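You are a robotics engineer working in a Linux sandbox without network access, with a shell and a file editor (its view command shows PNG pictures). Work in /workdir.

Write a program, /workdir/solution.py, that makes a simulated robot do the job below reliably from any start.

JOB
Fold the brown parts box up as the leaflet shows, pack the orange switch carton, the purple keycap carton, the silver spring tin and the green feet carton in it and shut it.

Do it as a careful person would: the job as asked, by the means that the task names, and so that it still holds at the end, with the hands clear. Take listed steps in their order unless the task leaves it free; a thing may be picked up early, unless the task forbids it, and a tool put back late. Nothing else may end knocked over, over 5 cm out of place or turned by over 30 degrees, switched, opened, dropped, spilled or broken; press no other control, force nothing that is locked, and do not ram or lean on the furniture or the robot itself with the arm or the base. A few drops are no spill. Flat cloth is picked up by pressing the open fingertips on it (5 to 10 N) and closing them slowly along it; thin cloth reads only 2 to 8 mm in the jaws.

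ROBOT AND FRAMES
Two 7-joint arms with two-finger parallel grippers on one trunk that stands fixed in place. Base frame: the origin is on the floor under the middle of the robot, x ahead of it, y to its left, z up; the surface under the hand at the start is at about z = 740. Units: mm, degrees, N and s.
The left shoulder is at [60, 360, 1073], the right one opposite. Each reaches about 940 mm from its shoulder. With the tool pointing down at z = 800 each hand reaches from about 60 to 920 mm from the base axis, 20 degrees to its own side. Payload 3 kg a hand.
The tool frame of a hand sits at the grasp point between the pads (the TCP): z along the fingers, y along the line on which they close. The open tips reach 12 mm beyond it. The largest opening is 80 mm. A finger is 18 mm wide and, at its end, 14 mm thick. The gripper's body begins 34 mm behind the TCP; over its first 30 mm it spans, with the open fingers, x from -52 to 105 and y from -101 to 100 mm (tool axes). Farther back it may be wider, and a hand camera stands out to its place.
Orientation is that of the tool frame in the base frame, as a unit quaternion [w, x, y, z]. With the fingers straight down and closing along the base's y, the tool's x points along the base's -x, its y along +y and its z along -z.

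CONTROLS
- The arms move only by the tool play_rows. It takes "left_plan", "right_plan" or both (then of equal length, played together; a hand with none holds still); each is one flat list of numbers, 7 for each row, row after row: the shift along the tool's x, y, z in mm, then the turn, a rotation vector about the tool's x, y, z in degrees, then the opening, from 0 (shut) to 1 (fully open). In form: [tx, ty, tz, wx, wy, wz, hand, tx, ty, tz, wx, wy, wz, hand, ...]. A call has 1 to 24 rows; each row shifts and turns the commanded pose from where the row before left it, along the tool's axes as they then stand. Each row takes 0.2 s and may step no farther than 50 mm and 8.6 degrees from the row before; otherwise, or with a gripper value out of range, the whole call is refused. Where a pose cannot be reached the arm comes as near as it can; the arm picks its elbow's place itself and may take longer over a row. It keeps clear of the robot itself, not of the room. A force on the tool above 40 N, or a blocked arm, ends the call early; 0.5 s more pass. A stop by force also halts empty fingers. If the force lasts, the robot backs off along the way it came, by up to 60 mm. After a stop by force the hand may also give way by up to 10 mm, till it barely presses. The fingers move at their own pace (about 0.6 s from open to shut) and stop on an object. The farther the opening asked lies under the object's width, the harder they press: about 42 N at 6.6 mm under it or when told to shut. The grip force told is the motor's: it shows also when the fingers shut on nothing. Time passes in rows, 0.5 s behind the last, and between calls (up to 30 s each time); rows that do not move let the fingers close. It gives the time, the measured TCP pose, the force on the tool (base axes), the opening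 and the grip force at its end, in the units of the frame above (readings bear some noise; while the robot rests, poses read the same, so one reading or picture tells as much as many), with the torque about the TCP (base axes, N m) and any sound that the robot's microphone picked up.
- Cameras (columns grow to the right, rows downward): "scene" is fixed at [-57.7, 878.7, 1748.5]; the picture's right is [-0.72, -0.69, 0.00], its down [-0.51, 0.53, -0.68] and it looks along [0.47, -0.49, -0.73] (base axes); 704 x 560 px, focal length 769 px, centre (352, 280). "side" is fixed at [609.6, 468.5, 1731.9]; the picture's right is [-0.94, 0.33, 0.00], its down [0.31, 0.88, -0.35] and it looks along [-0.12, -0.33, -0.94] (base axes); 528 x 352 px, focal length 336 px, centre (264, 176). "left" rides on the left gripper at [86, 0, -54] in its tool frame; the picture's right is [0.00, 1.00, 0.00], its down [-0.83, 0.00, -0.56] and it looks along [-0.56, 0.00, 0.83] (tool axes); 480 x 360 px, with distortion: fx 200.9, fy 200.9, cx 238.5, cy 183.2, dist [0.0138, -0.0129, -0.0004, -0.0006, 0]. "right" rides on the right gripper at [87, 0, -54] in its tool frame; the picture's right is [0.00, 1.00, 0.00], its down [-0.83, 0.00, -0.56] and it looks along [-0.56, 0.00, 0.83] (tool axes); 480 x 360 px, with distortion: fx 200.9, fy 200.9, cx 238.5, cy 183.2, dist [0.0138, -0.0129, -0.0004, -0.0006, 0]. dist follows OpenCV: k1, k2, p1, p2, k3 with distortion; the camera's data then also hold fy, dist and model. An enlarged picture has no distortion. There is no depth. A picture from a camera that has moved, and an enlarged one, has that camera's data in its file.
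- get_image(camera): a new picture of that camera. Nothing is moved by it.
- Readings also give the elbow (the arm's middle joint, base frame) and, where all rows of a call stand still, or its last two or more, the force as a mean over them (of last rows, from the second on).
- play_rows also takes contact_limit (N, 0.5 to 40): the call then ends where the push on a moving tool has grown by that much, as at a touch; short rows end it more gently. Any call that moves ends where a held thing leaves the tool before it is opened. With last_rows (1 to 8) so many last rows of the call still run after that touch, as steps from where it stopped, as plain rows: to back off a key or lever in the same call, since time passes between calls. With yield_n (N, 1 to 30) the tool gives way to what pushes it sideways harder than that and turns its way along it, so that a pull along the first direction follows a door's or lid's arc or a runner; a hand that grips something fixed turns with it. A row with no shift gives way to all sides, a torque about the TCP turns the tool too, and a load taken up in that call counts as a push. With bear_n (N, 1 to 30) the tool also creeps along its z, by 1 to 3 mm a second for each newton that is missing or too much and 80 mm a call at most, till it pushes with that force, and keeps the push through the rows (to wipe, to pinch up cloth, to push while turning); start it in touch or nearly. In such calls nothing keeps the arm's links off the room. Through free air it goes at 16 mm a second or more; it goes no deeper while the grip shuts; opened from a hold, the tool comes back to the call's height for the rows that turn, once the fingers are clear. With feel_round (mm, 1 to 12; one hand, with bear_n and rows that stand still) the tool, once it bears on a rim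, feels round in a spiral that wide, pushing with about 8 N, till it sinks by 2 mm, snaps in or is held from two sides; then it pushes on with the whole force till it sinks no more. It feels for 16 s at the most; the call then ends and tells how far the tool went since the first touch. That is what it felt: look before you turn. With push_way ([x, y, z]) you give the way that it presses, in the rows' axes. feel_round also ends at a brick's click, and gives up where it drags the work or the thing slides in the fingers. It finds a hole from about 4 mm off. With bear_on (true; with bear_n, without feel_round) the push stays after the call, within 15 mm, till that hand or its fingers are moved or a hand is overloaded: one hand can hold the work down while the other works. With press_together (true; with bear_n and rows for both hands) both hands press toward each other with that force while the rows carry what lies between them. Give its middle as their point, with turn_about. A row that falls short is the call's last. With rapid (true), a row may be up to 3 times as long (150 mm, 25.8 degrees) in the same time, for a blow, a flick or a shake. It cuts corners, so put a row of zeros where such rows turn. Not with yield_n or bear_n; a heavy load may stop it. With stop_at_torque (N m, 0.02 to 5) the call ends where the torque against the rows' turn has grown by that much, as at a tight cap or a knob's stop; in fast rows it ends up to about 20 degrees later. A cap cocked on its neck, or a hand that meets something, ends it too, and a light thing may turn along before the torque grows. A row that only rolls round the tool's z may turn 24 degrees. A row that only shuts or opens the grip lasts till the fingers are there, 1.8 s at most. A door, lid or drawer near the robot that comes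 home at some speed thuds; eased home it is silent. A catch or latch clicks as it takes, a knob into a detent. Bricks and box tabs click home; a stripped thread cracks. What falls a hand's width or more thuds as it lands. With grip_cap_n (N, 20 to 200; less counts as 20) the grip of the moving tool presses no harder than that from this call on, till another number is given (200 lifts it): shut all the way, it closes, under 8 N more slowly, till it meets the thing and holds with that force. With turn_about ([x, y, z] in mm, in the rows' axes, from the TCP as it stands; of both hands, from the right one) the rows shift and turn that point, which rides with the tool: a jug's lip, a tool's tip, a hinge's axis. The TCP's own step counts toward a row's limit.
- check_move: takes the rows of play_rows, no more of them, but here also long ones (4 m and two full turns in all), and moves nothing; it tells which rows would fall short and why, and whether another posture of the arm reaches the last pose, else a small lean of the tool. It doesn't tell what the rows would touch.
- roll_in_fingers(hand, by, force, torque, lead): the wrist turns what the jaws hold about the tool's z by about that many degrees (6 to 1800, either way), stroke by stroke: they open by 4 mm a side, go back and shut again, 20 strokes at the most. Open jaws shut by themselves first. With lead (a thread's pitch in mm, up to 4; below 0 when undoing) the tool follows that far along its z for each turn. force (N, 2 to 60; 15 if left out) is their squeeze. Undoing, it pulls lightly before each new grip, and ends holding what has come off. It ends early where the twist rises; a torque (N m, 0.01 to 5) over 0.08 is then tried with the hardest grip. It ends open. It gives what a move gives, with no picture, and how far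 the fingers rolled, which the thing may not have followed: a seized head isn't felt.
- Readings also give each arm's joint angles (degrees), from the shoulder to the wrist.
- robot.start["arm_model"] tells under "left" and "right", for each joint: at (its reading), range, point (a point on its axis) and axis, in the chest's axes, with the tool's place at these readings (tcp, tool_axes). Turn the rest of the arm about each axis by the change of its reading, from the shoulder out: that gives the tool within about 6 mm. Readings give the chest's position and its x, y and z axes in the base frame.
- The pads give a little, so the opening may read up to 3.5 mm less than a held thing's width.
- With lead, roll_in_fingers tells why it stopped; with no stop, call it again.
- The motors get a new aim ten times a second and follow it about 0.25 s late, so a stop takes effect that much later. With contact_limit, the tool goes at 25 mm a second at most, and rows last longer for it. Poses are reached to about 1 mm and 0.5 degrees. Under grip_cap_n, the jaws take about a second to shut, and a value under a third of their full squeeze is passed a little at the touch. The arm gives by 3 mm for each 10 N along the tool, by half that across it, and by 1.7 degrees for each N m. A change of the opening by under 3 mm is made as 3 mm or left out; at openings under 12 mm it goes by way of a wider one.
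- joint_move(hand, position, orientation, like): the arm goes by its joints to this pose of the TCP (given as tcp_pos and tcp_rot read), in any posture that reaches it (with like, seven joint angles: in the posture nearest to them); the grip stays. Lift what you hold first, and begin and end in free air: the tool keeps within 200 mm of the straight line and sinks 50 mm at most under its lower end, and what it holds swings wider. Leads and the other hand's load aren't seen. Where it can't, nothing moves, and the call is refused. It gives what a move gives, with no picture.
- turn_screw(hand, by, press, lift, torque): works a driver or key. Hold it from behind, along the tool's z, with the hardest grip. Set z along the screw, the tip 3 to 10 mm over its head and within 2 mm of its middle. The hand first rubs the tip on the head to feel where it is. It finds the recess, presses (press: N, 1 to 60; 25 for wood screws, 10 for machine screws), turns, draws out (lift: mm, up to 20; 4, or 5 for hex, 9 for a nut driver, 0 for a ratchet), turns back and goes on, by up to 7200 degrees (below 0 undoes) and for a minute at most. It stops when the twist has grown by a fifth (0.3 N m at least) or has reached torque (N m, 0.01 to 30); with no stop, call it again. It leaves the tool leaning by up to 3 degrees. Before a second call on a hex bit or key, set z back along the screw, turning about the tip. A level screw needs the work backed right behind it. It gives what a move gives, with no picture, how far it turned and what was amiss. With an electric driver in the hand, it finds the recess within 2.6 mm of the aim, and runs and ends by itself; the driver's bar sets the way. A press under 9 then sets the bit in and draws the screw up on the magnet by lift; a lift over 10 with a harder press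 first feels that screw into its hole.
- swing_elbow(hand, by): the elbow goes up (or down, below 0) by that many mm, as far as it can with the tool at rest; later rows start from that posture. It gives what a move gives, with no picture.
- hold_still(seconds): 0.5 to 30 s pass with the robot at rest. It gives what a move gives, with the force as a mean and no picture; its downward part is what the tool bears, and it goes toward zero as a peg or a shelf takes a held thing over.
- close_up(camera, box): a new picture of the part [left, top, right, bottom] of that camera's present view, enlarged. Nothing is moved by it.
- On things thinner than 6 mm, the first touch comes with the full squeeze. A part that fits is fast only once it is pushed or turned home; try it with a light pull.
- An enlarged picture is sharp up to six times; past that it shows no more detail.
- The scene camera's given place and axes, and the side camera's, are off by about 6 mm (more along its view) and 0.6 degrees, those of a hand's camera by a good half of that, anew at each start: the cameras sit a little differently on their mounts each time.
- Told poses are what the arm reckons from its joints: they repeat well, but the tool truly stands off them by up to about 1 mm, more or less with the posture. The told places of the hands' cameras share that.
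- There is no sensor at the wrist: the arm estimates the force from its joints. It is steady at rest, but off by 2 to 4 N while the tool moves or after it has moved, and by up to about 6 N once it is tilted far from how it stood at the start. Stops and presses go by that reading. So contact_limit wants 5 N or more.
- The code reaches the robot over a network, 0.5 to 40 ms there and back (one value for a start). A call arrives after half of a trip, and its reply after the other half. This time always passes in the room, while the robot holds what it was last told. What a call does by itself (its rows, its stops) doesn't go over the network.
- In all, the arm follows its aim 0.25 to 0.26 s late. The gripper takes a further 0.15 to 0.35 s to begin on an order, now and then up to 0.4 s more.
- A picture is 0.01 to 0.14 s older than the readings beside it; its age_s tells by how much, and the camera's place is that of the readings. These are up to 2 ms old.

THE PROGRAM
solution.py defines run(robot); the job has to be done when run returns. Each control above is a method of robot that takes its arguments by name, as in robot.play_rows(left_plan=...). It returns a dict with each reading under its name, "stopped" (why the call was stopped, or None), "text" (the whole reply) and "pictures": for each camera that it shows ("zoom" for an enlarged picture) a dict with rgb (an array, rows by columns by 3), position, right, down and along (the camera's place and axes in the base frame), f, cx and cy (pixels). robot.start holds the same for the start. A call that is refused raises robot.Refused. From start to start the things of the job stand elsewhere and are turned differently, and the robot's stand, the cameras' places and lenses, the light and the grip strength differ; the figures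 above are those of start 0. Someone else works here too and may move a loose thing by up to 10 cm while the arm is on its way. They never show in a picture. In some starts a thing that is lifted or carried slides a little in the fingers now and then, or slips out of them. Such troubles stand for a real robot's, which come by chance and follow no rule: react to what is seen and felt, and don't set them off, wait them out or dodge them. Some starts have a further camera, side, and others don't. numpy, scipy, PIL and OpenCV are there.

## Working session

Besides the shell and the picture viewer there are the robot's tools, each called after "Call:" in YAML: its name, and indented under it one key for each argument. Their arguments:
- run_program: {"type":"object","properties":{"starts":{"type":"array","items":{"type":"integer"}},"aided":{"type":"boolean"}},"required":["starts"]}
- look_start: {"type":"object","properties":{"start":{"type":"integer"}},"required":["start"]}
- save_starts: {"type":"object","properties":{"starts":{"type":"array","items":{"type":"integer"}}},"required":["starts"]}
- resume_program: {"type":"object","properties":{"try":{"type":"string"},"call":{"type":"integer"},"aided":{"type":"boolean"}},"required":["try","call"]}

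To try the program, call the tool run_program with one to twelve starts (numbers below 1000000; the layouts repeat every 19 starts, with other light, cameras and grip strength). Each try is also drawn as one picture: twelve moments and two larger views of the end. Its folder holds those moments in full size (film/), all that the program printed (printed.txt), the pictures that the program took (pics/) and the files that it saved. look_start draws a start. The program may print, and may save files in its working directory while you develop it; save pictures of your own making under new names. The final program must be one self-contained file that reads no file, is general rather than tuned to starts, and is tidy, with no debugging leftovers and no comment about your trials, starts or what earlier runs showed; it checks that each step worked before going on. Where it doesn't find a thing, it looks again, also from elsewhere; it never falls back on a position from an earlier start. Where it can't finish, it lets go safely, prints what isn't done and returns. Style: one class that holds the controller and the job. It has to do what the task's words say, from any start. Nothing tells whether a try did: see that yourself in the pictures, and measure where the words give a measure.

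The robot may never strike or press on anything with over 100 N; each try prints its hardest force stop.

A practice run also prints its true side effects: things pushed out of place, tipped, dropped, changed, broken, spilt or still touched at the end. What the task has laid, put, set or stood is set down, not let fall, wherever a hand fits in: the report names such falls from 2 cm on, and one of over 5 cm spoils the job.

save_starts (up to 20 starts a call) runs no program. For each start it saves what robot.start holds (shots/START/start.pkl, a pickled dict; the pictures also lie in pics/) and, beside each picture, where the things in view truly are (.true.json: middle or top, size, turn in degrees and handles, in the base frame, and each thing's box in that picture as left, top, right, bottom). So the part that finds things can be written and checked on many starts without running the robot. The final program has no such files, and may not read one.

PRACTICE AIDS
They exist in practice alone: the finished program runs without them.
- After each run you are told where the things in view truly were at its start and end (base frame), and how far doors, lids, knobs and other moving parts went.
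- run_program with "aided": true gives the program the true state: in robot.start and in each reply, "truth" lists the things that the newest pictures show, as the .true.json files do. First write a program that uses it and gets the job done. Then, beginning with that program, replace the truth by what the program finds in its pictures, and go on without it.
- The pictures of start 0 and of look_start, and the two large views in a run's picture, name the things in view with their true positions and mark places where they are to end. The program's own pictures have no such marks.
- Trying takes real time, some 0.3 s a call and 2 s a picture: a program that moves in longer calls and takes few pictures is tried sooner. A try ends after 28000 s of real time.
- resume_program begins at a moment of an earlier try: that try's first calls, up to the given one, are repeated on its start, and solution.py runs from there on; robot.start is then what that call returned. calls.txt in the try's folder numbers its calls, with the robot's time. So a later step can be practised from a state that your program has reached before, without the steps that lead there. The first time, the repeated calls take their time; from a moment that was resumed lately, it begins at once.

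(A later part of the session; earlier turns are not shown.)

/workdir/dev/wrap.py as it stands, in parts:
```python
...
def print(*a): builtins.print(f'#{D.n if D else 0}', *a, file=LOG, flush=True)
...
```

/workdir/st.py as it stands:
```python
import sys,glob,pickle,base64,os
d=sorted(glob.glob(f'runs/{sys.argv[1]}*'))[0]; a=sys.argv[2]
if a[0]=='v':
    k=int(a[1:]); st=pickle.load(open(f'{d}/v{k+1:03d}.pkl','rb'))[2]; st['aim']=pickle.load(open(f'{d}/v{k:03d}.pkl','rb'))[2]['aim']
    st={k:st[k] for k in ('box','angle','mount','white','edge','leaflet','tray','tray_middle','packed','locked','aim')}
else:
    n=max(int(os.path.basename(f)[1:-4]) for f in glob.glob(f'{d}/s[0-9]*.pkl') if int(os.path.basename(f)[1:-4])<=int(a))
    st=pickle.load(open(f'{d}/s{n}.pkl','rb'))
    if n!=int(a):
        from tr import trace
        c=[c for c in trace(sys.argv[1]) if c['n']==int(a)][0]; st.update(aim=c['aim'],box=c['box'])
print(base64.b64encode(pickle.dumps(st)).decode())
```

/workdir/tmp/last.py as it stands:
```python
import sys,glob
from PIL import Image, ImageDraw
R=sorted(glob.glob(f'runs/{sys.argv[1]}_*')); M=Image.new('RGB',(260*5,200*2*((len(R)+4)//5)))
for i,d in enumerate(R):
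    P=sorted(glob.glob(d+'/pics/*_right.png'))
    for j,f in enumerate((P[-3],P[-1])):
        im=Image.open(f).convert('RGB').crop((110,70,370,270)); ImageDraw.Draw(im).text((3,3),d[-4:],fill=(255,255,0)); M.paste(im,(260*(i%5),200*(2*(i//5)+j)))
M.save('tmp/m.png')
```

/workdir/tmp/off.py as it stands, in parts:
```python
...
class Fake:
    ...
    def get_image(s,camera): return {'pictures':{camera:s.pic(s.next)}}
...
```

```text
truly, at the end (base frame, mm): brown parts box middle [535.0, 148.0, 741.0], turned -25.0 degrees; orange switch carton middle [546.0, 173.0, 753.0], turned 155.0 degrees; brown parts box inside top [536.0, 150.0, 743.0], turned -25.0 degrees; purple keycap carton middle [525.0, 129.0, 752.0], turned -25.0 degrees; silver spring tin middle [591.0, 120.0, 752.0], turned -18.0 degrees; green feet carton middle [478.0, 177.0, 752.0], turned -115.0 degrees; brown parts box wall top middle [511.0, 95.0, 791.0], turned to 86.6 degrees (shut 90.0, open 0.0); brown parts box front wall middle [509.0, 92.0, 766.0], turned to 89.4 degrees (shut 90.0, open 0.0); brown parts box inner wall middle [512.0, 99.0, 767.0], turned to 92.5 degrees (shut 90.0, open 0.0); brown parts box lid flap middle [514.0, 103.0, 767.0], turned to 85.4 degrees (shut 90.0, open 0.0); brown parts box lid middle [538.0, 155.0, 789.0], turned to 94.3 degrees (shut 90.0, open 0.0); brown parts box right lid wing middle [621.0, 114.0, 771.0], turned to 89.1 degrees (shut 90.0, open 0.0); brown parts box right side middle [623.0, 108.0, 766.0], turned to 89.6 degrees (shut 90.0, open 0.0); brown parts box left front ear middle [449.0, 124.0, 766.0], turned to 89.6 degrees (shut 90.0, open 0.0); brown parts box left back ear middle [497.0, 230.0, 766.0], turned to 89.5 degrees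 (shut 90.0, open 0.0); brown parts box back wall middle [561.0, 205.0, 766.0], turned to 87.5 degrees (shut 90.0, open 0.0)
truly, parts that move: brown parts box front wall turns from 90 (shut) to 0 (open) degrees: -0 at the start, -0 to 91.2 on the way, 89.4 at the end; brown parts box right side turns from 90 (shut) to 0 (open) degrees: 0 at the start, 0 to 138.1 on the way, 89.6 at the end; brown parts box wall top turns from 90 (shut) to 0 (open) degrees: -0 at the start, -0 to 90.3 on the way, 86.6 at the end; brown parts box back wall turns from 90 (shut) to 0 (open) degrees: -0 at the start, -1.1 to 90.7 on the way, 87.5 at the end; brown parts box right front ear turns from 90 (shut) to 0 (open) degrees: -0 at the start, -7.3 to 144.4 on the way, 89.6 at the end; brown parts box inner wall turns from 90 (shut) to 0 (open) degrees: -0 at the start, -0 to 108.6 on the way, 92.5 at the end; brown parts box right back ear turns from 90 (shut) to 0 (open) degrees: 0 at the start, -7.2 to 145.8 on the way, 89.6 at the end; brown parts box left side turns from 90 (shut) to 0 (open) degrees: 0 at the start, 0 to 139.1 on the way, 89.6 at the end
raise a side: stopped in row 2 (right hand): the force on the tool passed its limit at 40 N (the readings are from after the stop); the commanded pose is now the measured one
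The box is folded, packed and shut.

start 9012: the program ran to its end; ended at 1030 s after 609 calls; force stops 0; side effects: none; picture: runs/159_start9012/film.png
truly, at the start (base frame, mm): brown parts box middle [581.0, 241.0, 741.0], turned 57.0 degrees; orange switch carton middle [669.0, -126.0, 754.0], turned -25.0 degrees; brown parts box inside top [580.0, 242.0, 743.0], turned 57.0 degrees; purple keycap carton middle [717.0, -238.0, 753.0], turned -32.0 degrees; silver spring tin middle [628.0, -191.0, 753.0], turned -28.0 degrees; green feet carton middle [757.0, -173.0, 753.0], turned -22.0 degrees; brown parts box front wall middle [653.0, 194.0, 741.0], turned to -0.0 degrees (shut 90.0, open 0.0); brown parts box wall top middle [677.0, 178.0, 741.0], turned to -0.0 degrees (shut 90.0, open 0.0); brown parts box left side middle [515.0, 140.0, 741.0], turned to 0.0 degrees (shut 90.0, open 0.0); brown parts box left front ear middle [588.0, 92.0, 741.0], turned to -0.0 degrees (shut 90.0, open 0.0); blue order tray middle [690.0, -181.0, 746.0], turned -28.0 degrees; brown parts box inner wall middle [700.0, 163.0, 741.0], turned to -0.0 degrees (shut 90.0, open 0.0); brown parts box back wall middle [509.0, 288.0, 741.0], turned to -0.0 degrees (shut 90.0, open 0.0); brown parts box left back ear middle [443.0, 187.0, 741.0], turned to 0.0 degrees (shut 90.0, open 0.0); brown parts box right side middle [648.0, 342.0, 741.0], turned to -0.0 degrees (shut 90.0, open 0.0); brown parts box right front ear middle [721.0, 294.0, 741.0], turned to -0.0 degrees (shut 90.0, open 0.0)
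truly, at the end (base frame, mm): brown parts box middle [528.0, 148.0, 741.0], turned -24.0 degrees; orange switch carton middle [539.0, 171.0, 753.0], turned 157.0 degrees; brown parts box inside top [529.0, 150.0, 743.0], turned -24.0 degrees; purple keycap carton middle [519.0, 130.0, 752.0], turned -23.0 degrees; silver spring tin middle [585.0, 119.0, 752.0], turned -27.0 degrees; green feet carton middle [470.0, 174.0, 752.0], turned -114.0 degrees; brown parts box wall top middle [504.0, 95.0, 791.0], turned to 87.7 degrees (shut 90.0, open 0.0); brown parts box right front ear middle [566.0, 67.0, 766.0], turned to 89.6 degrees (shut 90.0, open 0.0); brown parts box front wall middle [503.0, 92.0, 766.0], turned to 89.4 degrees (shut 90.0, open 0.0); brown parts box inner wall middle [506.0, 98.0, 767.0], turned to 91.5 degrees (shut 90.0, open 0.0); brown parts box lid flap middle [508.0, 102.0, 767.0], turned to 85.8 degrees (shut 90.0, open 0.0); brown parts box lid middle [531.0, 155.0, 789.0], turned to 93.9 degrees (shut 90.0, open 0.0); brown parts box right lid wing middle [614.0, 115.0, 771.0], turned to 90.1 degrees (shut 90.0, open 0.0); brown parts box right side middle [617.0, 109.0, 766.0], turned to 89.5 degrees (shut 90.0, open 0.0); brown parts box left back ear middle [489.0, 230.0, 766.0], turned to 89.4 degrees (shut 90.0, open 0.0); brown parts box back wall middle [554.0, 205.0, 766.0], turned to 87.5 degrees (shut 90.0, open 0.0)
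truly, parts that move: brown parts box front wall turns from 90 (shut) to 0 (open) degrees: -0 at the start, -0 to 91.1 on the way, 89.4 at the end; brown parts box wall top turns from 90 (shut) to 0 (open) degrees: -0 at the start, -0 to 94.2 on the way, 87.7 at the end; brown parts box left side turns from 90 (shut) to 0 (open) degrees: 0 at the start, 0 to 139.6 on the way, 89.5 at the end; brown parts box left front ear turns from 90 (shut) to 0 (open) degrees: -0 at the start, -10.5 to 144.8 on the way, 89.6 at the end; brown parts box inner wall turns from 90 (shut) to 0 (open) degrees: -0 at the start, -0 to 108 on the way, 91.5 at the end; brown parts box back wall turns from 90 (shut) to 0 (open) degrees: -0 at the start, -1.1 to 90.6 on the way, 87.5 at the end; brown parts box left back ear turns from 90 (shut) to 0 (open) degrees: 0 at the start, -10.5 to 145.1 on the way, 89.4 at the end; brown parts box right side turns from 90 (shut) to 0 (open) degrees: -0 at the start, -0 to 138.9 on the way, 89.5 at the end
pack the purple keycap carton: the purple keycap carton has moved
The box is folded, packed and shut.

start 9013: the program ran to its end; ended at 1177 s after 700 calls; force stops 1, the hardest at 40 N; side effects: none; picture: runs/159_start9013/film.png
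truly, at the start (base frame, mm): brown parts box middle [555.0, 113.0, 741.0], turned -99.0 degrees; orange switch carton middle [617.0, -130.0, 754.0], turned -69.0 degrees; brown parts box inside top [556.0, 112.0, 743.0], turned -99.0 degrees; purple keycap carton middle [574.0, -244.0, 753.0], turned -76.0 degrees; silver spring tin middle [543.0, -149.0, 753.0], turned -72.0 degrees; green feet carton middle [648.0, -225.0, 753.0], turned -66.0 degrees; teal t-shirt middle [579.0, -586.0, 786.0], its own corners (two of the hem, then the upper outer ends) [[677.0, -629.0, 742.0], [645.0, -610.0, 741.0], [676.0, -546.0, 770.0], [675.0, -560.0, 744.0]], the middle of its top edge [520.0, -564.0, 819.0], 12% lying open; blue order tray middle [595.0, -184.0, 746.0], turned -72.0 degrees; brown parts box back wall middle [640.0, 99.0, 741.0], turned to -0.0 degrees (shut 90.0, open 0.0); brown parts box left side middle [574.0, 232.0, 741.0], turned to 0.0 degrees (shut 90.0, open 0.0); brown parts box front wall middle [470.0, 127.0, 741.0], turned to -0.0 degrees (shut 90.0, open 0.0); brown parts box left back ear middle [659.0, 218.0, 741.0], turned to 0.0 degrees (shut 90.0, open 0.0); brown parts box right side middle [535.0, -7.0, 741.0], turned to 0.0 degrees (shut 90.0, open 0.0); brown parts box lid middle [720.0, 85.0, 741.0], turned to -0.0 degrees (shut 90.0, open 0.0); brown parts box wall top middle [442.0, 131.0, 741.0], turned to -0.0 degrees (shut 90.0, open 0.0); brown parts box right back ear middle [620.0, -21.0, 741.0], turned to 0.0 degrees (shut 90.0, open 0.0)
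truly, at the end (base frame, mm): brown parts box middle [498.0, 147.0, 741.0], turned -24.0 degrees; orange switch carton middle [507.0, 169.0, 753.0], turned 156.0 degrees; brown parts box inside top [498.0, 149.0, 743.0], turned -24.0 degrees; purple keycap carton middle [487.0, 125.0, 752.0], turned -25.0 degrees; silver spring tin middle [554.0, 116.0, 752.0], turned -71.0 degrees; green feet carton middle [439.0, 172.0, 752.0], turned -114.0 degrees; brown parts box wall top middle [474.0, 94.0, 791.0], turned to 86.9 degrees (shut 90.0, open 0.0); brown parts box right front ear middle [536.0, 66.0, 766.0], turned to 89.6 degrees (shut 90.0, open 0.0); brown parts box front wall middle [473.0, 91.0, 766.0], turned to 89.4 degrees (shut 90.0, open 0.0); brown parts box inner wall middle [476.0, 97.0, 767.0], turned to 92.3 degrees (shut 90.0, open 0.0); brown parts box lid flap middle [477.0, 101.0, 767.0], turned to 86.4 degrees (shut 90.0, open 0.0); brown parts box lid middle [500.0, 153.0, 789.0], turned to 93.4 degrees (shut 90.0, open 0.0); brown parts box right lid wing middle [583.0, 114.0, 771.0], turned to 90.5 degrees (shut 90.0, open 0.0); brown parts box right side middle [586.0, 108.0, 766.0], turned to 89.4 degrees (shut 90.0, open 0.0); brown parts box left front ear middle [412.0, 121.0, 766.0], turned to 89.6 degrees (shut 90.0, open 0.0); brown parts box left back ear middle [458.0, 229.0, 766.0], turned to 89.4 degrees (shut 90.0, open 0.0)
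truly, parts that move: brown parts box back wall turns from 90 (shut) to 0 (open) degrees: -0 at the start, -1.1 to 90.9 on the way, 88 at the end; brown parts box left side turns from 90 (shut) to 0 (open) degrees: 0 at the start, 0 to 139 on the way, 89.4 at the end; brown parts box front wall turns from 90 (shut) to 0 (open) degrees: -0 at the start, -0 to 91.1 on the way, 89.4 at the end; brown parts box left back ear turns from 90 (shut) to 0 (open) degrees: 0 at the start, -9.2 to 144.9 on the way, 89.4 at the end; brown parts box right side turns from 90 (shut) to 0 (open) degrees: 0 at the start, 0 to 139.2 on the way, 89.4 at the end; brown parts box lid turns from 90 (shut) to 0 (open) degrees: -0 at the start, -0.4 to 93.4 on the way, 93.4 at the end; brown parts box wall top turns from 90 (shut) to 0 (open) degrees: -0 at the start, -0 to 95.7 on the way, 86.9 at the end; brown parts box right back ear turns from 90 (shut) to 0 (open) degrees: 0 at the start, -9.6 to 145.3 on the way, 89.4 at the end
shut the lid: stopped in row 1 (right hand): the force on the tool passed its limit at 40 N (the readings are from after the stop); the commanded pose is now the measured one
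shut the lid: the flap did not go in
The box is folded, packed and shut.

start 9014: the program ran to its end; ended at 994 s after 588 calls; force stops 0; side effects: none; picture: runs/159_start9014/film.png
truly, at the start (base frame, mm): brown parts box middle [525.0, 262.0, 741.0], turned -41.0 degrees; orange switch carton middle [463.0, -223.0, 754.0], turned 103.0 degrees; brown parts box inside top [526.0, 263.0, 743.0], turned -41.0 degrees; purple keycap carton middle [522.0, -117.0, 753.0], turned 96.0 degrees; silver spring tin middle [539.0, -215.0, 753.0], turned 100.0 degrees; green feet carton middle [446.0, -125.0, 753.0], turned 106.0 degrees; brown parts box right side middle [617.0, 183.0, 741.0], turned to 0.0 degrees (shut 90.0, open 0.0); brown parts box right back ear middle [673.0, 248.0, 741.0], turned to 0.0 degrees (shut 90.0, open 0.0); brown parts box back wall middle [581.0, 328.0, 741.0], turned to -0.0 degrees (shut 90.0, open 0.0); brown parts box right front ear middle [560.0, 117.0, 741.0], turned to -0.0 degrees (shut 90.0, open 0.0); brown parts box front wall middle [469.0, 197.0, 741.0], turned to -0.0 degrees (shut 90.0, open 0.0); brown parts box right lid wing middle [719.0, 319.0, 741.0], turned to 0.0 degrees (shut 90.0, open 0.0); brown parts box wall top middle [451.0, 176.0, 741.0], turned to -0.0 degrees (shut 90.0, open 0.0); brown parts box lid middle [634.0, 389.0, 741.0], turned to -0.0 degrees (shut 90.0, open 0.0); brown parts box inner wall middle [433.0, 155.0, 741.0], turned to -0.0 degrees (shut 90.0, open 0.0); brown parts box left side middle [433.0, 341.0, 741.0], turned to 0.0 degrees (shut 90.0, open 0.0)
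truly, at the end (base frame, mm): brown parts box middle [501.0, 148.0, 741.0], turned -25.0 degrees; orange switch carton middle [512.0, 171.0, 753.0], turned -25.0 degrees; purple keycap carton middle [493.0, 129.0, 752.0], turned 155.0 degrees; silver spring tin middle [559.0, 120.0, 752.0], turned 95.0 degrees; green feet carton middle [443.0, 176.0, 752.0], turned 65.0 degrees; brown parts box wall top middle [477.0, 94.0, 791.0], turned to 86.2 degrees (shut 90.0, open 0.0); brown parts box front wall middle [475.0, 91.0, 766.0], turned to 89.4 degrees (shut 90.0, open 0.0); brown parts box lid flap middle [480.0, 102.0, 770.0], turned to 86.9 degrees (shut 90.0, open 0.0); brown parts box inner wall middle [478.0, 98.0, 767.0], turned to 92.9 degrees (shut 90.0, open 0.0); brown parts box lid middle [504.0, 154.0, 790.0], turned to 92.7 degrees (shut 90.0, open 0.0); brown parts box right lid wing middle [587.0, 113.0, 772.0], turned to 89.4 degrees (shut 90.0, open 0.0); brown parts box right side middle [589.0, 107.0, 766.0], turned to 89.3 degrees (shut 90.0, open 0.0); brown parts box left front ear middle [415.0, 123.0, 766.0], turned to 89.6 degrees (shut 90.0, open 0.0); brown parts box left back ear middle [462.0, 230.0, 766.0], turned to 89.4 degrees (shut 90.0, open 0.0); brown parts box back wall middle [527.0, 205.0, 766.0], turned to 87.4 degrees (shut 90.0, open 0.0); brown parts box right back ear middle [588.0, 172.0, 766.0], turned to 89.4 degrees (shut 90.0, open 0.0)
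truly, parts that move: brown parts box right side turns from 90 (shut) to 0 (open) degrees: 0 at the start, 0 to 137.5 on the way, 89.3 at the end; brown parts box right back ear turns from 90 (shut) to 0 (open) degrees: 0 at the start, -6.1 to 144.9 on the way, 89.4 at the end; brown parts box back wall turns from 90 (shut) to 0 (open) degrees: -0 at the start, -1.2 to 90.5 on the way, 87.4 at the end; brown parts box right front ear turns from 90 (shut) to 0 (open) degrees: -0 at the start, -6.1 to 145.3 on the way, 89.6 at the end; brown parts box front wall turns from 90 (shut) to 0 (open) degrees: -0 at the start, -0 to 91.2 on the way, 89.4 at the end; brown parts box right lid wing turns from 90 (shut) to 0 (open) degrees: 0 at the start, 0 to 152.1 on the way, 89.4 at the end; brown parts box wall top turns from 90 (shut) to 0 (open) degrees: -0 at the start, -0 to 88.5 on the way, 86.2 at the end; brown parts box lid turns from 90 (shut) to 0 (open) degrees: -0 at the start, -0.4 to 92.8 on the way, 92.7 at the end
The box is folded, packed and shut.

start 9015: the program ran to its end; ended at 1019 s after 612 calls; force stops 1, the hardest at 40 N; side effects: none; picture: runs/159_start9015/film.png
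truly, at the start (base frame, mm): brown parts box middle [470.0, 262.0, 741.0], turned -133.0 degrees; orange switch carton middle [456.0, -127.0, 754.0], turned -45.0 degrees; brown parts box inside top [471.0, 260.0, 743.0], turned -133.0 degrees; purple keycap carton middle [464.0, -248.0, 753.0], turned -52.0 degrees; silver spring tin middle [397.0, -174.0, 753.0], turned -48.0 degrees; green feet carton middle [523.0, -201.0, 753.0], turned -42.0 degrees; blue order tray middle [458.0, -186.0, 746.0], turned -48.0 degrees; brown parts box back wall middle [533.0, 202.0, 741.0], turned to -0.0 degrees (shut 90.0, open 0.0); brown parts box right back ear middle [449.0, 115.0, 741.0], turned to 0.0 degrees (shut 90.0, open 0.0); brown parts box right side middle [387.0, 173.0, 741.0], turned to 0.0 degrees (shut 90.0, open 0.0); brown parts box lid middle [591.0, 147.0, 741.0], turned to -0.0 degrees (shut 90.0, open 0.0); brown parts box right lid wing middle [518.0, 65.0, 741.0], turned to 0.0 degrees (shut 90.0, open 0.0); brown parts box front wall middle [407.0, 321.0, 741.0], turned to -0.0 degrees (shut 90.0, open 0.0); brown parts box left back ear middle [615.0, 291.0, 741.0], turned to 0.0 degrees (shut 90.0, open 0.0); brown parts box right front ear middle [323.0, 234.0, 741.0], turned to -0.0 degrees (shut 90.0, open 0.0); brown parts box left side middle [553.0, 350.0, 741.0], turned to 0.0 degrees (shut 90.0, open 0.0)
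truly, at the end (base frame, mm): brown parts box middle [499.0, 141.0, 741.0], turned -24.0 degrees; orange switch carton middle [509.0, 162.0, 753.0], turned 156.0 degrees; purple keycap carton middle [491.0, 121.0, 752.0], turned -24.0 degrees; silver spring tin middle [557.0, 112.0, 752.0], turned -47.0 degrees; green feet carton middle [441.0, 163.0, 752.0], turned -114.0 degrees; brown parts box wall top middle [475.0, 87.0, 791.0], turned to 87.2 degrees (shut 90.0, open 0.0); brown parts box right front ear middle [537.0, 60.0, 766.0], turned to 89.6 degrees (shut 90.0, open 0.0); brown parts box front wall middle [474.0, 84.0, 766.0], turned to 89.4 degrees (shut 90.0, open 0.0); brown parts box inner wall middle [477.0, 91.0, 767.0], turned to 92.0 degrees (shut 90.0, open 0.0); brown parts box lid flap middle [478.0, 95.0, 766.0], turned to 86.3 degrees (shut 90.0, open 0.0); brown parts box lid middle [501.0, 147.0, 788.0], turned to 93.6 degrees (shut 90.0, open 0.0); brown parts box right lid wing middle [585.0, 108.0, 770.0], turned to 89.8 degrees (shut 90.0, open 0.0); brown parts box right side middle [587.0, 102.0, 766.0], turned to 89.5 degrees (shut 90.0, open 0.0); brown parts box left front ear middle [413.0, 115.0, 766.0], turned to 89.6 degrees (shut 90.0, open 0.0); brown parts box left back ear middle [459.0, 222.0, 766.0], turned to 89.5 degrees (shut 90.0, open 0.0); brown parts box back wall middle [524.0, 198.0, 766.0], turned to 88.6 degrees (shut 90.0, open 0.0)
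truly, parts that move: brown parts box back wall turns from 90 (shut) to 0 (open) degrees: -0 at the start, -1.1 to 91.2 on the way, 88.6 at the end; brown parts box right back ear turns from 90 (shut) to 0 (open) degrees: 0 at the start, -7.8 to 145.9 on the way, 89.5 at the end; brown parts box right side turns from 90 (shut) to 0 (open) degrees: 0 at the start, 0 to 138.3 on the way, 89.5 at the end; brown parts box lid turns from 90 (shut) to 0 (open) degrees: -0 at the start, -0.4 to 93.6 on the way, 93.6 at the end; brown parts box right lid wing turns from 90 (shut) to 0 (open) degrees: 0 at the start, 0 to 152.7 on the way, 89.8 at the end; brown parts box front wall turns from 90 (shut) to 0 (open) degrees: -0 at the start, -0 to 91.2 on the way, 89.4 at the end; brown parts box left back ear turns from 90 (shut) to 0 (open) degrees: 0 at the start, -10.7 to 144.9 on the way, 89.5 at the end; brown parts box right front ear turns from 90 (shut) to 0 (open) degrees: -0 at the start, -7.8 to 144.5 on the way, 89.6 at the end
shut the lid: stopped in row 1 (right hand): the force on the tool passed its limit at 40 N (the readings are from after the stop); the commanded pose is now the measured one
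The box is folded, packed and shut.
```

```bash
cd /workdir && python3 tmp/last.py 159 && cat src/g_shut.py && for s in 9011 9013 9015; do echo == $s; grep -n -i "stop\|force" runs/159_start$s/calls.txt | head; done
```

```text
    # ---------------------------------------------------------------- shutting

    def behind_lid(self, back, lid, along=55, lean=55, depth=3, opening=OPEN):
        """The pose in which the fingertips push on the outside of the lid, so far along it."""
        R, normal = tool(270, 90, lean), vec(0, *circle(back + lid - 90))
        clear = CARD / 2 - depth + max(0, 17.5 * R[:, 0] @ normal)
        return tip(self.on_lid(back, lid, along) - 22 * X + clear * normal, R, opening, x=8.75)

    def before_flap(self, lid, flap):
        """The pose in which the edge of a pad touches the outside of the flap, with the back wall up."""
        angle = 89.5 + lid + flap
        y, z = self.on_lid(89.5, lid)[1:] + 33 * circle(angle) + CARD / 2 * circle(angle - 90)
        return self.flap_finger(y, max(z, 62))

    @staticmethod
    def flap_finger(y, z):
        return pad((52, y, z), tool(0, 270, 30), 56, 270)

    def raise_lid(self):
        """Push back wall and lid over from behind, till the flap hangs over the box.

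        A fresh crease of the lid is stiff and carries the back wall up; one that was bent before is pushed close by.
        """
        back, lid = self.angle['back wall'], self.angle['lid']
        middle = ([(55, 14, 92, 55), (78, 16, 80, 55), (88, 24, 62, 55), (89, 40, 55, 55)] if lid < 10 else
                  [(48, 18, 66, 55), (60, 22, 34, 55), (72, 24, 17, 55), (89, 22, 17, 55), (89, 40, 36, 55)])
        stations = np.array([(0, 0, 92, 45), (30, 10, 92, 50), *middle, (89, 52, 55, 55)])
        way = [[np.interp(total, stations[:, :2].sum(1), column) for column in stations.T]
               for total in np.arange(141, back + lid, -5)[::-1]]
        entry = self.behind_lid(back, lid, *way[0][2:], depth=-8, opening=32)
        entry = shifted(entry, Z * max(0, 24 - entry[0][2]))
        with self.front_held():
            self.hover('left', shifted(entry, 80 * Y), 200)
            self.angle.update({'back wall': 45, 'lid': 30})
            self.move('left', [shifted(entry, 80 * Y)])
            self.move('left', [entry], 10)
            self.move('left', [self.behind_lid(*station, depth=2, opening=32) for station in way], 12)
            self.move('left', [self.behind_lid(*way[-1], depth=2)] * 6)

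    def steer_flap(self):
        """Bring the lid down while a finger turns the flap in behind the front wall, slowly, or the box would slide."""
        self.hover('right', self.flap_finger(-150, 150))
        self.move('left', [self.behind_lid(89.5, lid) for lid in (56, 60)], 6)
        self.move('right', [self.flap_finger(*spot) for spot in ((-66, 140), (-70, 94))], 12)
        self.move('right', [self.before_flap(61.5, flap) for flap in np.linspace(60, 120, 48)])
        way = np.linspace(0, 1, 19)[1:]
        self.play({'right': [self.to_base(self.before_flap(61.5 + 9 * t, 120 - 3 * t)) for t in way],
                   'left': [self.to_base(self.behind_lid(89.5, 60 + 9 * t)) for t in way]})
        self.move('left', [self.behind_lid(89.5, lid, lean=lean) for lid, lean in ((72, 53), (74, 51))], 4)
        self.move('right', [self.flap_finger(*spot) for spot in ((-48, 62), (-62, 68), (-90, 110), (-160, 140))], 8)

    def press_lid(self):
        for lid, lean in ((80, 42), (84, 38), (88, 35), (90, 35)):
            self.move('left', [self.behind_lid(89.5, lid, lean=lean)], 4)
            if self.lag('left')[2] > 9:
                raise Setback('the flap did not go in')
        self.wait(8)
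        self.nudge('left', 20 * Z, step=2)
        self.rise('left', 130)

    def shut(self):
        if self.angle['back wall'] + self.angle['lid'] < 140:
            self.bring(self.across)
            self.achieve('lay the lid open', self.is_laid_open, self.crease_flap)
            self.raise_lid()
        else:
            self.approach('left', self.behind_lid(89.5, 52), 130)
        self.angle.update({'back wall': 89.5, 'lid': 90, 'lid flap': 90})
        self.steer_flap()
        self.press_lid()

    # ---------------------------------------------------------------- the job

    def is_shut(self):
        return self.angle['back wall'] > 80 and self.angle['back wall'] + self.angle['lid'] > 174

    def steps(self):
        def checked(what, done, work, tries):
            return what, lambda: self.achieve(what, done, work, tries)

        return [('find the blank', self.survey), ('fold the walls', self.fold_walls),
                ('fold the lid', self.fold_lid),
                *(checked(f'pack the {name}', partial(self.is_packed, name), partial(self.pack, name), 10)
                  for name in PARTS),
                checked('shut the lid', self.is_shut, self.shut, 5)]

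    def do_job(self):
        steps = self.steps()
        for k, (_, step) in enumerate(steps):
            try:
                step()
            except (Setback, Impasse, ValueError, cv2.error) as why:
                self.let_go()
                print(f'Stopped: {why}. Not done: {", ".join(what for what, _ in steps[k:])}.')
                return
        print('The box is folded, packed and shut.')


def run(robot):
    BoxPacker(robot).do_job()
== 9011
== 9013
== 9015
```

View /workdir/tmp/m.png

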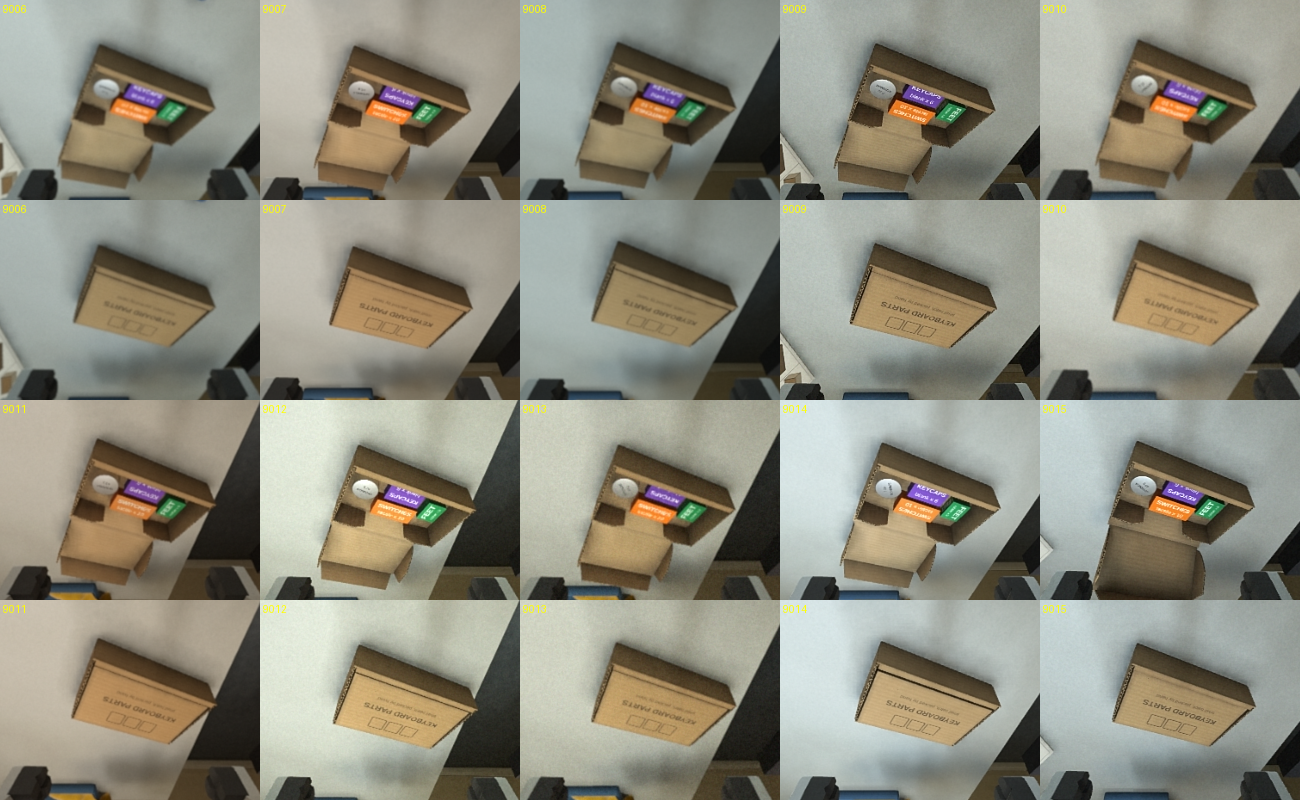

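```bash
cd /workdir && grep -n "def front_held" -B2 -A14 solution.py; grep -n "def held" -B2 -A40 solution.py; grep -n "def play(" -A52 solution.py; for s in 9013 9015 9014; do echo == $s; tail -n $((s==9013?140:s==9015?52:28)) runs/159_start$s/calls.txt | awk '{printf "%s:%s:%s ", $1,$2,substr($4,1,4)}' | cut -c1-900; echo; done
```

```text
1194-
1195-    @contextmanager
1196:    def front_held(self):
1197-        """Hold the box down by one finger of the right hand on the front wall, out of the lid's way."""
1198-        def on_wall(z, y=-61):
1199-            return tip((97, y, z), tool(270, 270, 45), OPEN, x=8.75)
1200-
1201-        def check_hold():
1202-            if self.lag('right')[2] < 1.5:
1203-                raise Setback('the finger is off the front wall')
1204-
1205-        self.approach('right', on_wall(62), 130)
1206-        self.move('right', [on_wall(62), on_wall(54)], 20)
1207-        self.move('right', [on_wall(44.5)], 1.5)
1208-        check_hold()
1209-        yield
1210-        check_hold()
251:    def play(self, ways, step=45.0, may_lose=False, may_touch=False, **options):
252-        """Take each hand through its base-frame poses, in rows of at most `step`."""
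253-        stations = {}
254-        for hand, way in ways.items():
255-            stations[hand] = []
256-            for (p, R, _), (q, S, opening) in zip([self.aim[hand], *way], way):
257-                turn = rotvec(R.T @ S)
258-                n = int(max(np.linalg.norm(q - p) / step, np.linalg.norm(turn) / 8.3, 1e-3) + 0.9999)
259-                stations[hand] += [(p + (q - p) * k / n, R @ rot(turn, k / n), opening) for k in range(1, n + 1)]
260-        total = max(map(len, stations.values()))
261-        done = 0
262-        while done < total:
263-            plans = {}
264-            for hand, way in stations.items():
265-                plans[f'{hand}_plan'] = plan = []
266-                for k in range(done, min(done + 24, total)):
267-                    station = way[min(k, len(way) - 1)]
268-                    plan += row(self.aim[hand], station)
269-                    self.aim[hand] = station
270-            reply = self.call('play_rows', **plans, **options)
271-            notes = [f'{key} {reply[key]}' for key in reply if 'out of reach' in key or 'leant on' in key]
272-            trouble = reply['stopped'] or ', '.join(notes)
273-            if not trouble:
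274-                done += 24
275-                continue
276-            for hand in ways:
277-                self.resync(hand)
278-            if may_touch and 'as much as was asked' in trouble:
279-                return
280-            if not (may_lose and 'left the tool' in trouble):
281-                raise Setback(trouble)
282-            done += next(int(word) for word in trouble.split() if word.isdigit())
283-
284-    def move(self, hand, poses, step=45.0, **options):
285-        """Take one hand through box-frame poses."""
286-        self.play({hand: [self.to_base(pose) for pose in poses]}, step, **options)
287-
288-    def nudge(self, hand, by=(0, 0, 0), opening=None, step=45.0, **options):
289-        self.play({hand: [shifted(self.aim[hand], vec(*by), opening)]}, step, **options)
290-
291-    @staticmethod
292-    def bearing(hand, point):
293-        """The distance and the azimuth of a point from the hand's shoulder."""
294-        x, y = point[0] - 60, point[1] - 360 * HANDS[hand]
295-        return np.hypot(x, y), np.degrees(np.arctan2(y, x))
296-
297-    def wrist(self, hand, pose):
298-        """A base-frame pose as the camera's azimuth, the lean and the wrist's roll from its mid-range."""
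299-        point, R, _ = pose
300-        axis = np.cross(-Z, R[:, 2])
301-        lean = axis / max(np.linalg.norm(axis), 1e-9) * np.degrees(np.arccos(np.clip(-R[2, 2], -1, 1)))
302-        x, y, _ = rot(-lean) @ R[:, 0]
303-        middle = self.bearing(hand, point - FOREARM * R[:, 2])[1] + 180 - 45 * HANDS[hand]
== 9013
561:904.7:play 562:906.6:play 563:911.9:play 564:913.2:play 565:915.3:play 566:920.7:play 567:921.6:play 568:922.9:play 569:923.6:play 570:924.5:play 571:926.4:play 572:927.1:play 573:928.0:play 574:929.9:play 575:935.4:play 576:936.2:play 577:936.2:get_ 578:936.2:get_ 579:938.1:join 580:938.9:join 581:941.2:play 582:943.9:play 583:943.9:get_ 584:943.9:get_ 585:945.1:play 586:946.6:play 587:952.0:play 588:953.9:play 589:954.6:play 590:955.7:play 591:956.4:play 592:957.1:play 593:960.7:play 594:960.8:get_ 595:960.8:get_ 596:961.7:join 597:962.4:join 598:964.7:play 599:964.7:get_ 600:964.7:get_ 601:966.1:play 602:968.0:play 603:973.3:play 604:974.0:play 605:975.1:play 606:977.2:play 607:981.0:play 608:984.3:play 609:987.4:play 610:990.7:play 611:991.6:play 612:994.5:play 613:999.9:play 614:1005.1:play 615:1009.3:play 616:1010.2:play 617:1014.7:play 618:1015.6:play 619:1016.3:play 620:1017.

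== 9015
561:910.5:play 562:912.5:play 563:917.8:play 564:919.1:play 565:921.2:play 566:926.5:play 567:927.5:play 568:929.1:play 569:929.8:play 570:930.7:play 571:932.6:play 572:933.4:play 573:934.3:play 574:936.3:play 575:941.6:play 576:942.4:play 577:942.4:get_ 578:942.4:get_ 579:943.5:join 580:944.3:join 581:946.5:play 582:946.5:get_ 583:946.5:get_ 584:947.9:play 585:949.9:play 586:955.2:play 587:955.9:play 588:957.0:play 589:959.1:play 590:962.9:play 591:965.6:play 592:968.7:play 593:972.0:play 594:973.0:play 595:975.9:play 596:981.2:play 597:986.5:play 598:990.6:play 599:991.6:play 600:996.2:play 601:997.2:play 602:997.9:play 603:998.6:play 604:999.3:play 605:1007.8:hold 606:1010.3:play 607:1011.4:play 608:1016.5:play 609:1016.5:get_ 610:1016.6:get_ 611:1018.0:join 612:1018.7:join 

== 9014
561:922.1:play 562:927.5:play 563:928.8:play 564:930.9:play 565:936.3:play 566:937.2:play 567:940.4:play 568:943.5:play 569:946.9:play 570:947.8:play 571:950.7:play 572:956.1:play 573:961.4:play 574:965.5:play 575:966.5:play 576:971.1:play 577:972.0:play 578:972.7:play 579:973.5:play 580:974.2:play 581:982.7:hold 582:985.2:play 583:986.2:play 584:991.3:play 585:991.3:get_ 586:991.3:get_ 587:992.7:join 588:993.5:join 
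```

```bash
cd /workdir && sed -n 1210,1216p solution.py; cat r.sh; cat m.sh; cat tmp/body.py; ls runs/159_start9015/pics | tail -22 | grep png | tr '\n' ' '; sed -n 548,562p runs/159_start9015/calls.txt | tr '\n' ';'; echo; sed -n 548,566p runs/159_start9014/calls.txt | tr '\n' ';'; sed -n 1,40p dev.py 2>/dev/null | cut -c1-200
```

```text
        check_hold()
        self.move('right', [on_wall(56), on_wall(58, -105), on_wall(100, -140)], 10)

    def crease_flap(self):
        """Take the flap between the fingers and turn it over, while laying back wall and lid open by it."""
        def bite(back, lid, slope, opening=0, off=0):
            spot = self.on_lid(back, lid, 112) + vec(-45, *(24 + off) * circle(slope))
#!/bin/bash
# r.sh run call|vN "body" -> dev build resuming with saved state (body is indented here)
cat src/*.py dev/wrap.py > solution.py; printf 'STATE = "%s"\ndef run(robot):\n    d=start(robot, STATE)\n%s\n' "$(python3 st.py $1 $2)" "$(echo "$3" | sed 's/^/    /')" >> solution.py; python3 -m py_compile solution.py
#!/bin/bash
# m.sh "python body of run()"  -> dev build
cat src/*.py dev/wrap.py > solution.py; printf 'def run(robot):\n    %s\n' "$1" >> solution.py; python3 -m py_compile solution.py
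def show(k):
    T = {x['name'].replace('brown parts box ', ''): x for c in ('scene', 'right') for x in robot.get_image(camera=c).get('truth', [])}
    print(k, d.force('right'), d.lag('right'), *[f"{short(n)}={T[n]['now']:.1f}" for n in ('front wall', 'wall top', 'inner wall') if n in T], T['brown parts box']['centre'])
d.untouched = False
d.stand_aside('left'); show('start')
for y, w in ((-50.5, 3), (-50.5, 15), (-48.5, 3), (-47, 3)):
    d.pin('right', tip((0, y, 51), tool(270), OPEN)); d.wait(w); show(f'held {y} {w}')
    d.unpin('right'); show('free'); d.wait(20); show('later')
606_right.png 608_left.png 609_right.png 613_left.png 614_right.png 632_left.png 633_right.png 637_left.png 638_right.png 665_left.png 666_right.png 548 897.4 s play_rows;549 898.9 s play_rows;550 899.9 s play_rows;551 901.0 s play_rows;552 901.0 s get_image;553 905.3 s play_rows;554 905.3 s get_image;555 905.3 s get_image;556 906.2 s joint_move;557 907.0 s joint_move;558 909.1 s play_rows;559 909.1 s get_image;560 909.1 s get_image;561 910.5 s play_rows;562 912.5 s play_rows;
548 907.7 s play_rows;549 908.6 s play_rows;550 909.8 s play_rows;551 909.8 s get_image;552 914.8 s play_rows;553 914.8 s get_image;554 914.8 s get_image;555 915.7 s joint_move;556 916.6 s joint_move;557 918.8 s play_rows;558 918.8 s get_image;559 918.8 s get_image;560 920.2 s play_rows;561 922.1 s play_rows;562 927.5 s play_rows;563 928.8 s play_rows;564 930.9 s play_rows;565 936.3 s play_rows;566 937.2 s play_rows;
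```

```bash
cd /workdir && cat > tmp/probe.py <<'E'
def run(robot):
    s = robot.start
    for k in s:
        if any(w in k for w in ('tcp_pos', 'wrist_force', 'elbow', 'joint', 'stopped', 'time')): print(k, s[k])
    for c in ('scene', 'side', 'left', 'right'):
        try: robot.get_image(camera=c)
        except robot.Refused: pass
E
cp tmp/probe.py solution.py
```

```text
(no output)
```

Call:
resume_program:
  try: "159_start9015"
  call: 568

```text
start 9015: the program ran to its end; ended at 929 s after 4 calls; force stops 1, the hardest at 40 N; side effects: parts box roll is still touched; parts box lid is still touched; picture: runs/160_start9015/film.png
truly, at the start (base frame, mm): brown parts box middle [470.0, 262.0, 741.0], turned -133.0 degrees; orange switch carton middle [456.0, -127.0, 754.0], turned -45.0 degrees; brown parts box inside top [471.0, 260.0, 743.0], turned -133.0 degrees; purple keycap carton middle [464.0, -248.0, 753.0], turned -52.0 degrees; silver spring tin middle [397.0, -174.0, 753.0], turned -48.0 degrees; green feet carton middle [523.0, -201.0, 753.0], turned -42.0 degrees; blue order tray middle [458.0, -186.0, 746.0], turned -48.0 degrees; brown parts box back wall middle [533.0, 202.0, 741.0], turned to -0.0 degrees (shut 90.0, open 0.0); brown parts box right back ear middle [449.0, 115.0, 741.0], turned to 0.0 degrees (shut 90.0, open 0.0); brown parts box right side middle [387.0, 173.0, 741.0], turned to 0.0 degrees (shut 90.0, open 0.0); brown parts box lid middle [591.0, 147.0, 741.0], turned to -0.0 degrees (shut 90.0, open 0.0); brown parts box right lid wing middle [518.0, 65.0, 741.0], turned to 0.0 degrees (shut 90.0, open 0.0); brown parts box front wall middle [407.0, 321.0, 741.0], turned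 to -0.0 degrees (shut 90.0, open 0.0); brown parts box left back ear middle [615.0, 291.0, 741.0], turned to 0.0 degrees (shut 90.0, open 0.0); brown parts box right front ear middle [323.0, 234.0, 741.0], turned to -0.0 degrees (shut 90.0, open 0.0); brown parts box left side middle [553.0, 350.0, 741.0], turned to 0.0 degrees (shut 90.0, open 0.0)
truly, at the end (base frame, mm): brown parts box middle [498.0, 151.0, 741.0], turned -25.0 degrees; green feet carton middle [442.0, 175.0, 752.0], turned -116.0 degrees; brown parts box lid middle [506.0, 168.0, 828.0], turned to 47.9 degrees (shut 90.0, open 0.0); brown parts box back wall middle [524.0, 207.0, 766.0], turned to 90.5 degrees (shut 90.0, open 0.0); brown parts box right lid wing middle [584.0, 117.0, 817.0], turned to 89.9 degrees (shut 90.0, open 0.0); brown parts box right side middle [586.0, 110.0, 766.0], turned to 89.2 degrees (shut 90.0, open 0.0); brown parts box left lid wing middle [417.0, 194.0, 817.0], turned to 90.5 degrees (shut 90.0, open 0.0); brown parts box lid flap middle [481.0, 113.0, 857.0], turned to 65.7 degrees (shut 90.0, open 0.0); brown parts box wall top middle [474.0, 98.0, 791.0], turned to 87.8 degrees (shut 90.0, open 0.0); brown parts box front wall middle [473.0, 95.0, 766.0], turned to 89.5 degrees (shut 90.0, open 0.0); brown parts box inner wall middle [476.0, 101.0, 767.0], turned to 91.4 degrees (shut 90.0, open 0.0); brown parts box left side middle [411.0, 191.0, 766.0], turned to 89.2 degrees (shut 90.0, open 0.0); blue order tray middle [458.0, -186.0, 746.0], turned -48.0 degrees; parts box leaflet middle [905.0, 132.0, 873.0], turned -88.0 degrees
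truly, parts that move: brown parts box back wall turns from 90 (shut) to 0 (open) degrees: -0 at the start, -1.1 to 91.2 on the way, 90.5 at the end; brown parts box right back ear turns from 90 (shut) to 0 (open) degrees: 0 at the start, -7.8 to 145.9 on the way, 84.6 at the end; brown parts box right side turns from 90 (shut) to 0 (open) degrees: 0 at the start, 0 to 138.3 on the way, 89.2 at the end; brown parts box lid turns from 90 (shut) to 0 (open) degrees: -0 at the start, -0.4 to 50.4 on the way, 47.9 at the end; brown parts box right lid wing turns from 90 (shut) to 0 (open) degrees: 0 at the start, 0 to 152.7 on the way, 89.9 at the end; brown parts box front wall turns from 90 (shut) to 0 (open) degrees: -0 at the start, -0 to 91.2 on the way, 89.5 at the end; brown parts box left back ear turns from 90 (shut) to 0 (open) degrees: 0 at the start, -10.7 to 144.9 on the way, 90 at the end; brown parts box right front ear turns from 90 (shut) to 0 (open) degrees: -0 at the start, -7.8 to 144.5 on the way, 89.6 at the end
stopped stopped in row 1 (right hand): the force on the tool passed its limit at 40 N (the readings are from after the stop); the commanded pose is now the measured one
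time 929.1
left_tcp_pos [495.6, 195.3, 830.2]
left_wrist_force [4.3, 7.2, 0.8]
left_joint angles [-4.0, 25.7, 8.6, 128.8, 53.6, 64.1, 28.4]
left_elbow [271.1, 362.0, 1321.9]
right_tcp_pos [561.0, 50.9, 805.0]
right_wrist_force [1.7, -0.8, -0.1]
right_joint angles [23.0, 39.0, 18.9, 108.7, 116.0, 12.1, -143.9]
right_elbow [288.1, -234.2, 1269.1]
left joints allow a turn about the tool's z of [310.0, -90.0]
stopped in row 1 (right hand) the force on the tool passed its limit at 40 N (the readings are from after the stop); the commanded pose is now the measured one
```

Call:
resume_program:
  try: "159_start9015"
  call: 567

```text
start 9015: the program ran to its end; ended at 928 s after 4 calls; force stops 0; side effects: parts box front is still touched; parts box roll is still touched; parts box lid is still touched; picture: runs/161_start9015/film.png
truly, at the start (base frame, mm): brown parts box middle [470.0, 262.0, 741.0], turned -133.0 degrees; orange switch carton middle [456.0, -127.0, 754.0], turned -45.0 degrees; brown parts box inside top [471.0, 260.0, 743.0], turned -133.0 degrees; purple keycap carton middle [464.0, -248.0, 753.0], turned -52.0 degrees; silver spring tin middle [397.0, -174.0, 753.0], turned -48.0 degrees; green feet carton middle [523.0, -201.0, 753.0], turned -42.0 degrees; blue order tray middle [458.0, -186.0, 746.0], turned -48.0 degrees; brown parts box back wall middle [533.0, 202.0, 741.0], turned to -0.0 degrees (shut 90.0, open 0.0); brown parts box right back ear middle [449.0, 115.0, 741.0], turned to 0.0 degrees (shut 90.0, open 0.0); brown parts box right side middle [387.0, 173.0, 741.0], turned to 0.0 degrees (shut 90.0, open 0.0); brown parts box lid middle [591.0, 147.0, 741.0], turned to -0.0 degrees (shut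 90.0, open 0.0); brown parts box right lid wing middle [518.0, 65.0, 741.0], turned to 0.0 degrees (shut 90.0, open 0.0); brown parts box front wall middle [407.0, 321.0, 741.0], turned to -0.0 degrees (shut 90.0, open 0.0); brown parts box left back ear middle [615.0, 291.0, 741.0], turned to 0.0 degrees (shut 90.0, open 0.0); brown parts box right front ear middle [323.0, 234.0, 741.0], turned to -0.0 degrees (shut 90.0, open 0.0); brown parts box left side middle [553.0, 350.0, 741.0], turned to 0.0 degrees (shut 90.0, open 0.0)
truly, at the end (base frame, mm): brown parts box middle [499.0, 151.0, 741.0], turned -25.0 degrees; brown parts box lid middle [506.0, 166.0, 826.0], turned to 50.5 degrees (shut 90.0, open 0.0); brown parts box right lid wing middle [584.0, 115.0, 814.0], turned to 89.9 degrees (shut 90.0, open 0.0); brown parts box back wall middle [525.0, 207.0, 766.0], turned to 90.5 degrees (shut 90.0, open 0.0); brown parts box right side middle [586.0, 110.0, 766.0], turned to 89.2 degrees (shut 90.0, open 0.0); brown parts box left lid wing middle [417.0, 193.0, 814.0], turned to 90.5 degrees (shut 90.0, open 0.0); brown parts box lid flap middle [480.0, 110.0, 852.0], turned to 66.0 degrees (shut 90.0, open 0.0); brown parts box wall top middle [474.0, 99.0, 791.0], turned to 88.0 degrees (shut 90.0, open 0.0); brown parts box left side middle [411.0, 192.0, 766.0], turned to 89.2 degrees (shut 90.0, open 0.0); brown parts box front wall middle [473.0, 95.0, 766.0], turned to 90.5 degrees (shut 90.0, open 0.0); brown parts box inner wall middle [476.0, 102.0, 767.0], turned to 91.1 degrees (shut 90.0, open 0.0); blue order tray middle [458.0, -186.0, 746.0], turned -48.0 degrees; parts box leaflet middle [905.0, 132.0, 873.0], turned -88.0 degrees
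truly, parts that move: brown parts box back wall turns from 90 (shut) to 0 (open) degrees: -0 at the start, -1.1 to 91.2 on the way, 90.5 at the end; brown parts box right back ear turns from 90 (shut) to 0 (open) degrees: 0 at the start, -7.8 to 145.9 on the way, 84.6 at the end; brown parts box right side turns from 90 (shut) to 0 (open) degrees: 0 at the start, 0 to 138.3 on the way, 89.2 at the end; brown parts box lid turns from 90 (shut) to 0 (open) degrees: -0 at the start, -0.4 to 50.5 on the way, 50.5 at the end; brown parts box right lid wing turns from 90 (shut) to 0 (open) degrees: 0 at the start, 0 to 152.7 on the way, 89.9 at the end; brown parts box front wall turns from 90 (shut) to 0 (open) degrees: -0 at the start, -0 to 91.2 on the way, 90.5 at the end; brown parts box left back ear turns from 90 (shut) to 0 (open) degrees: 0 at the start, -10.7 to 144.9 on the way, 90.1 at the end; brown parts box right front ear turns from 90 (shut) to 0 (open) degrees: -0 at the start, -7.8 to 144.5 on the way, 90.1 at the end
stopped None
time 927.5
left_tcp_pos [495.4, 194.1, 829.2]
left_wrist_force [5.0, 6.1, 1.6]
left_joint angles [-3.9, 25.9, 8.7, 128.8, 53.7, 64.0, 28.3]
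left_elbow [272.0, 361.9, 1321.9]
right_tcp_pos [561.2, 51.0, 804.4]
right_wrist_force [1.9, -0.8, 12.9]
right_joint angles [23.4, 39.1, 18.5, 108.4, 117.2, 11.9, -145.1]
right_elbow [288.1, -232.9, 1268.7]
left joints allow a turn about the tool's z of [310.0, -90.0]
```

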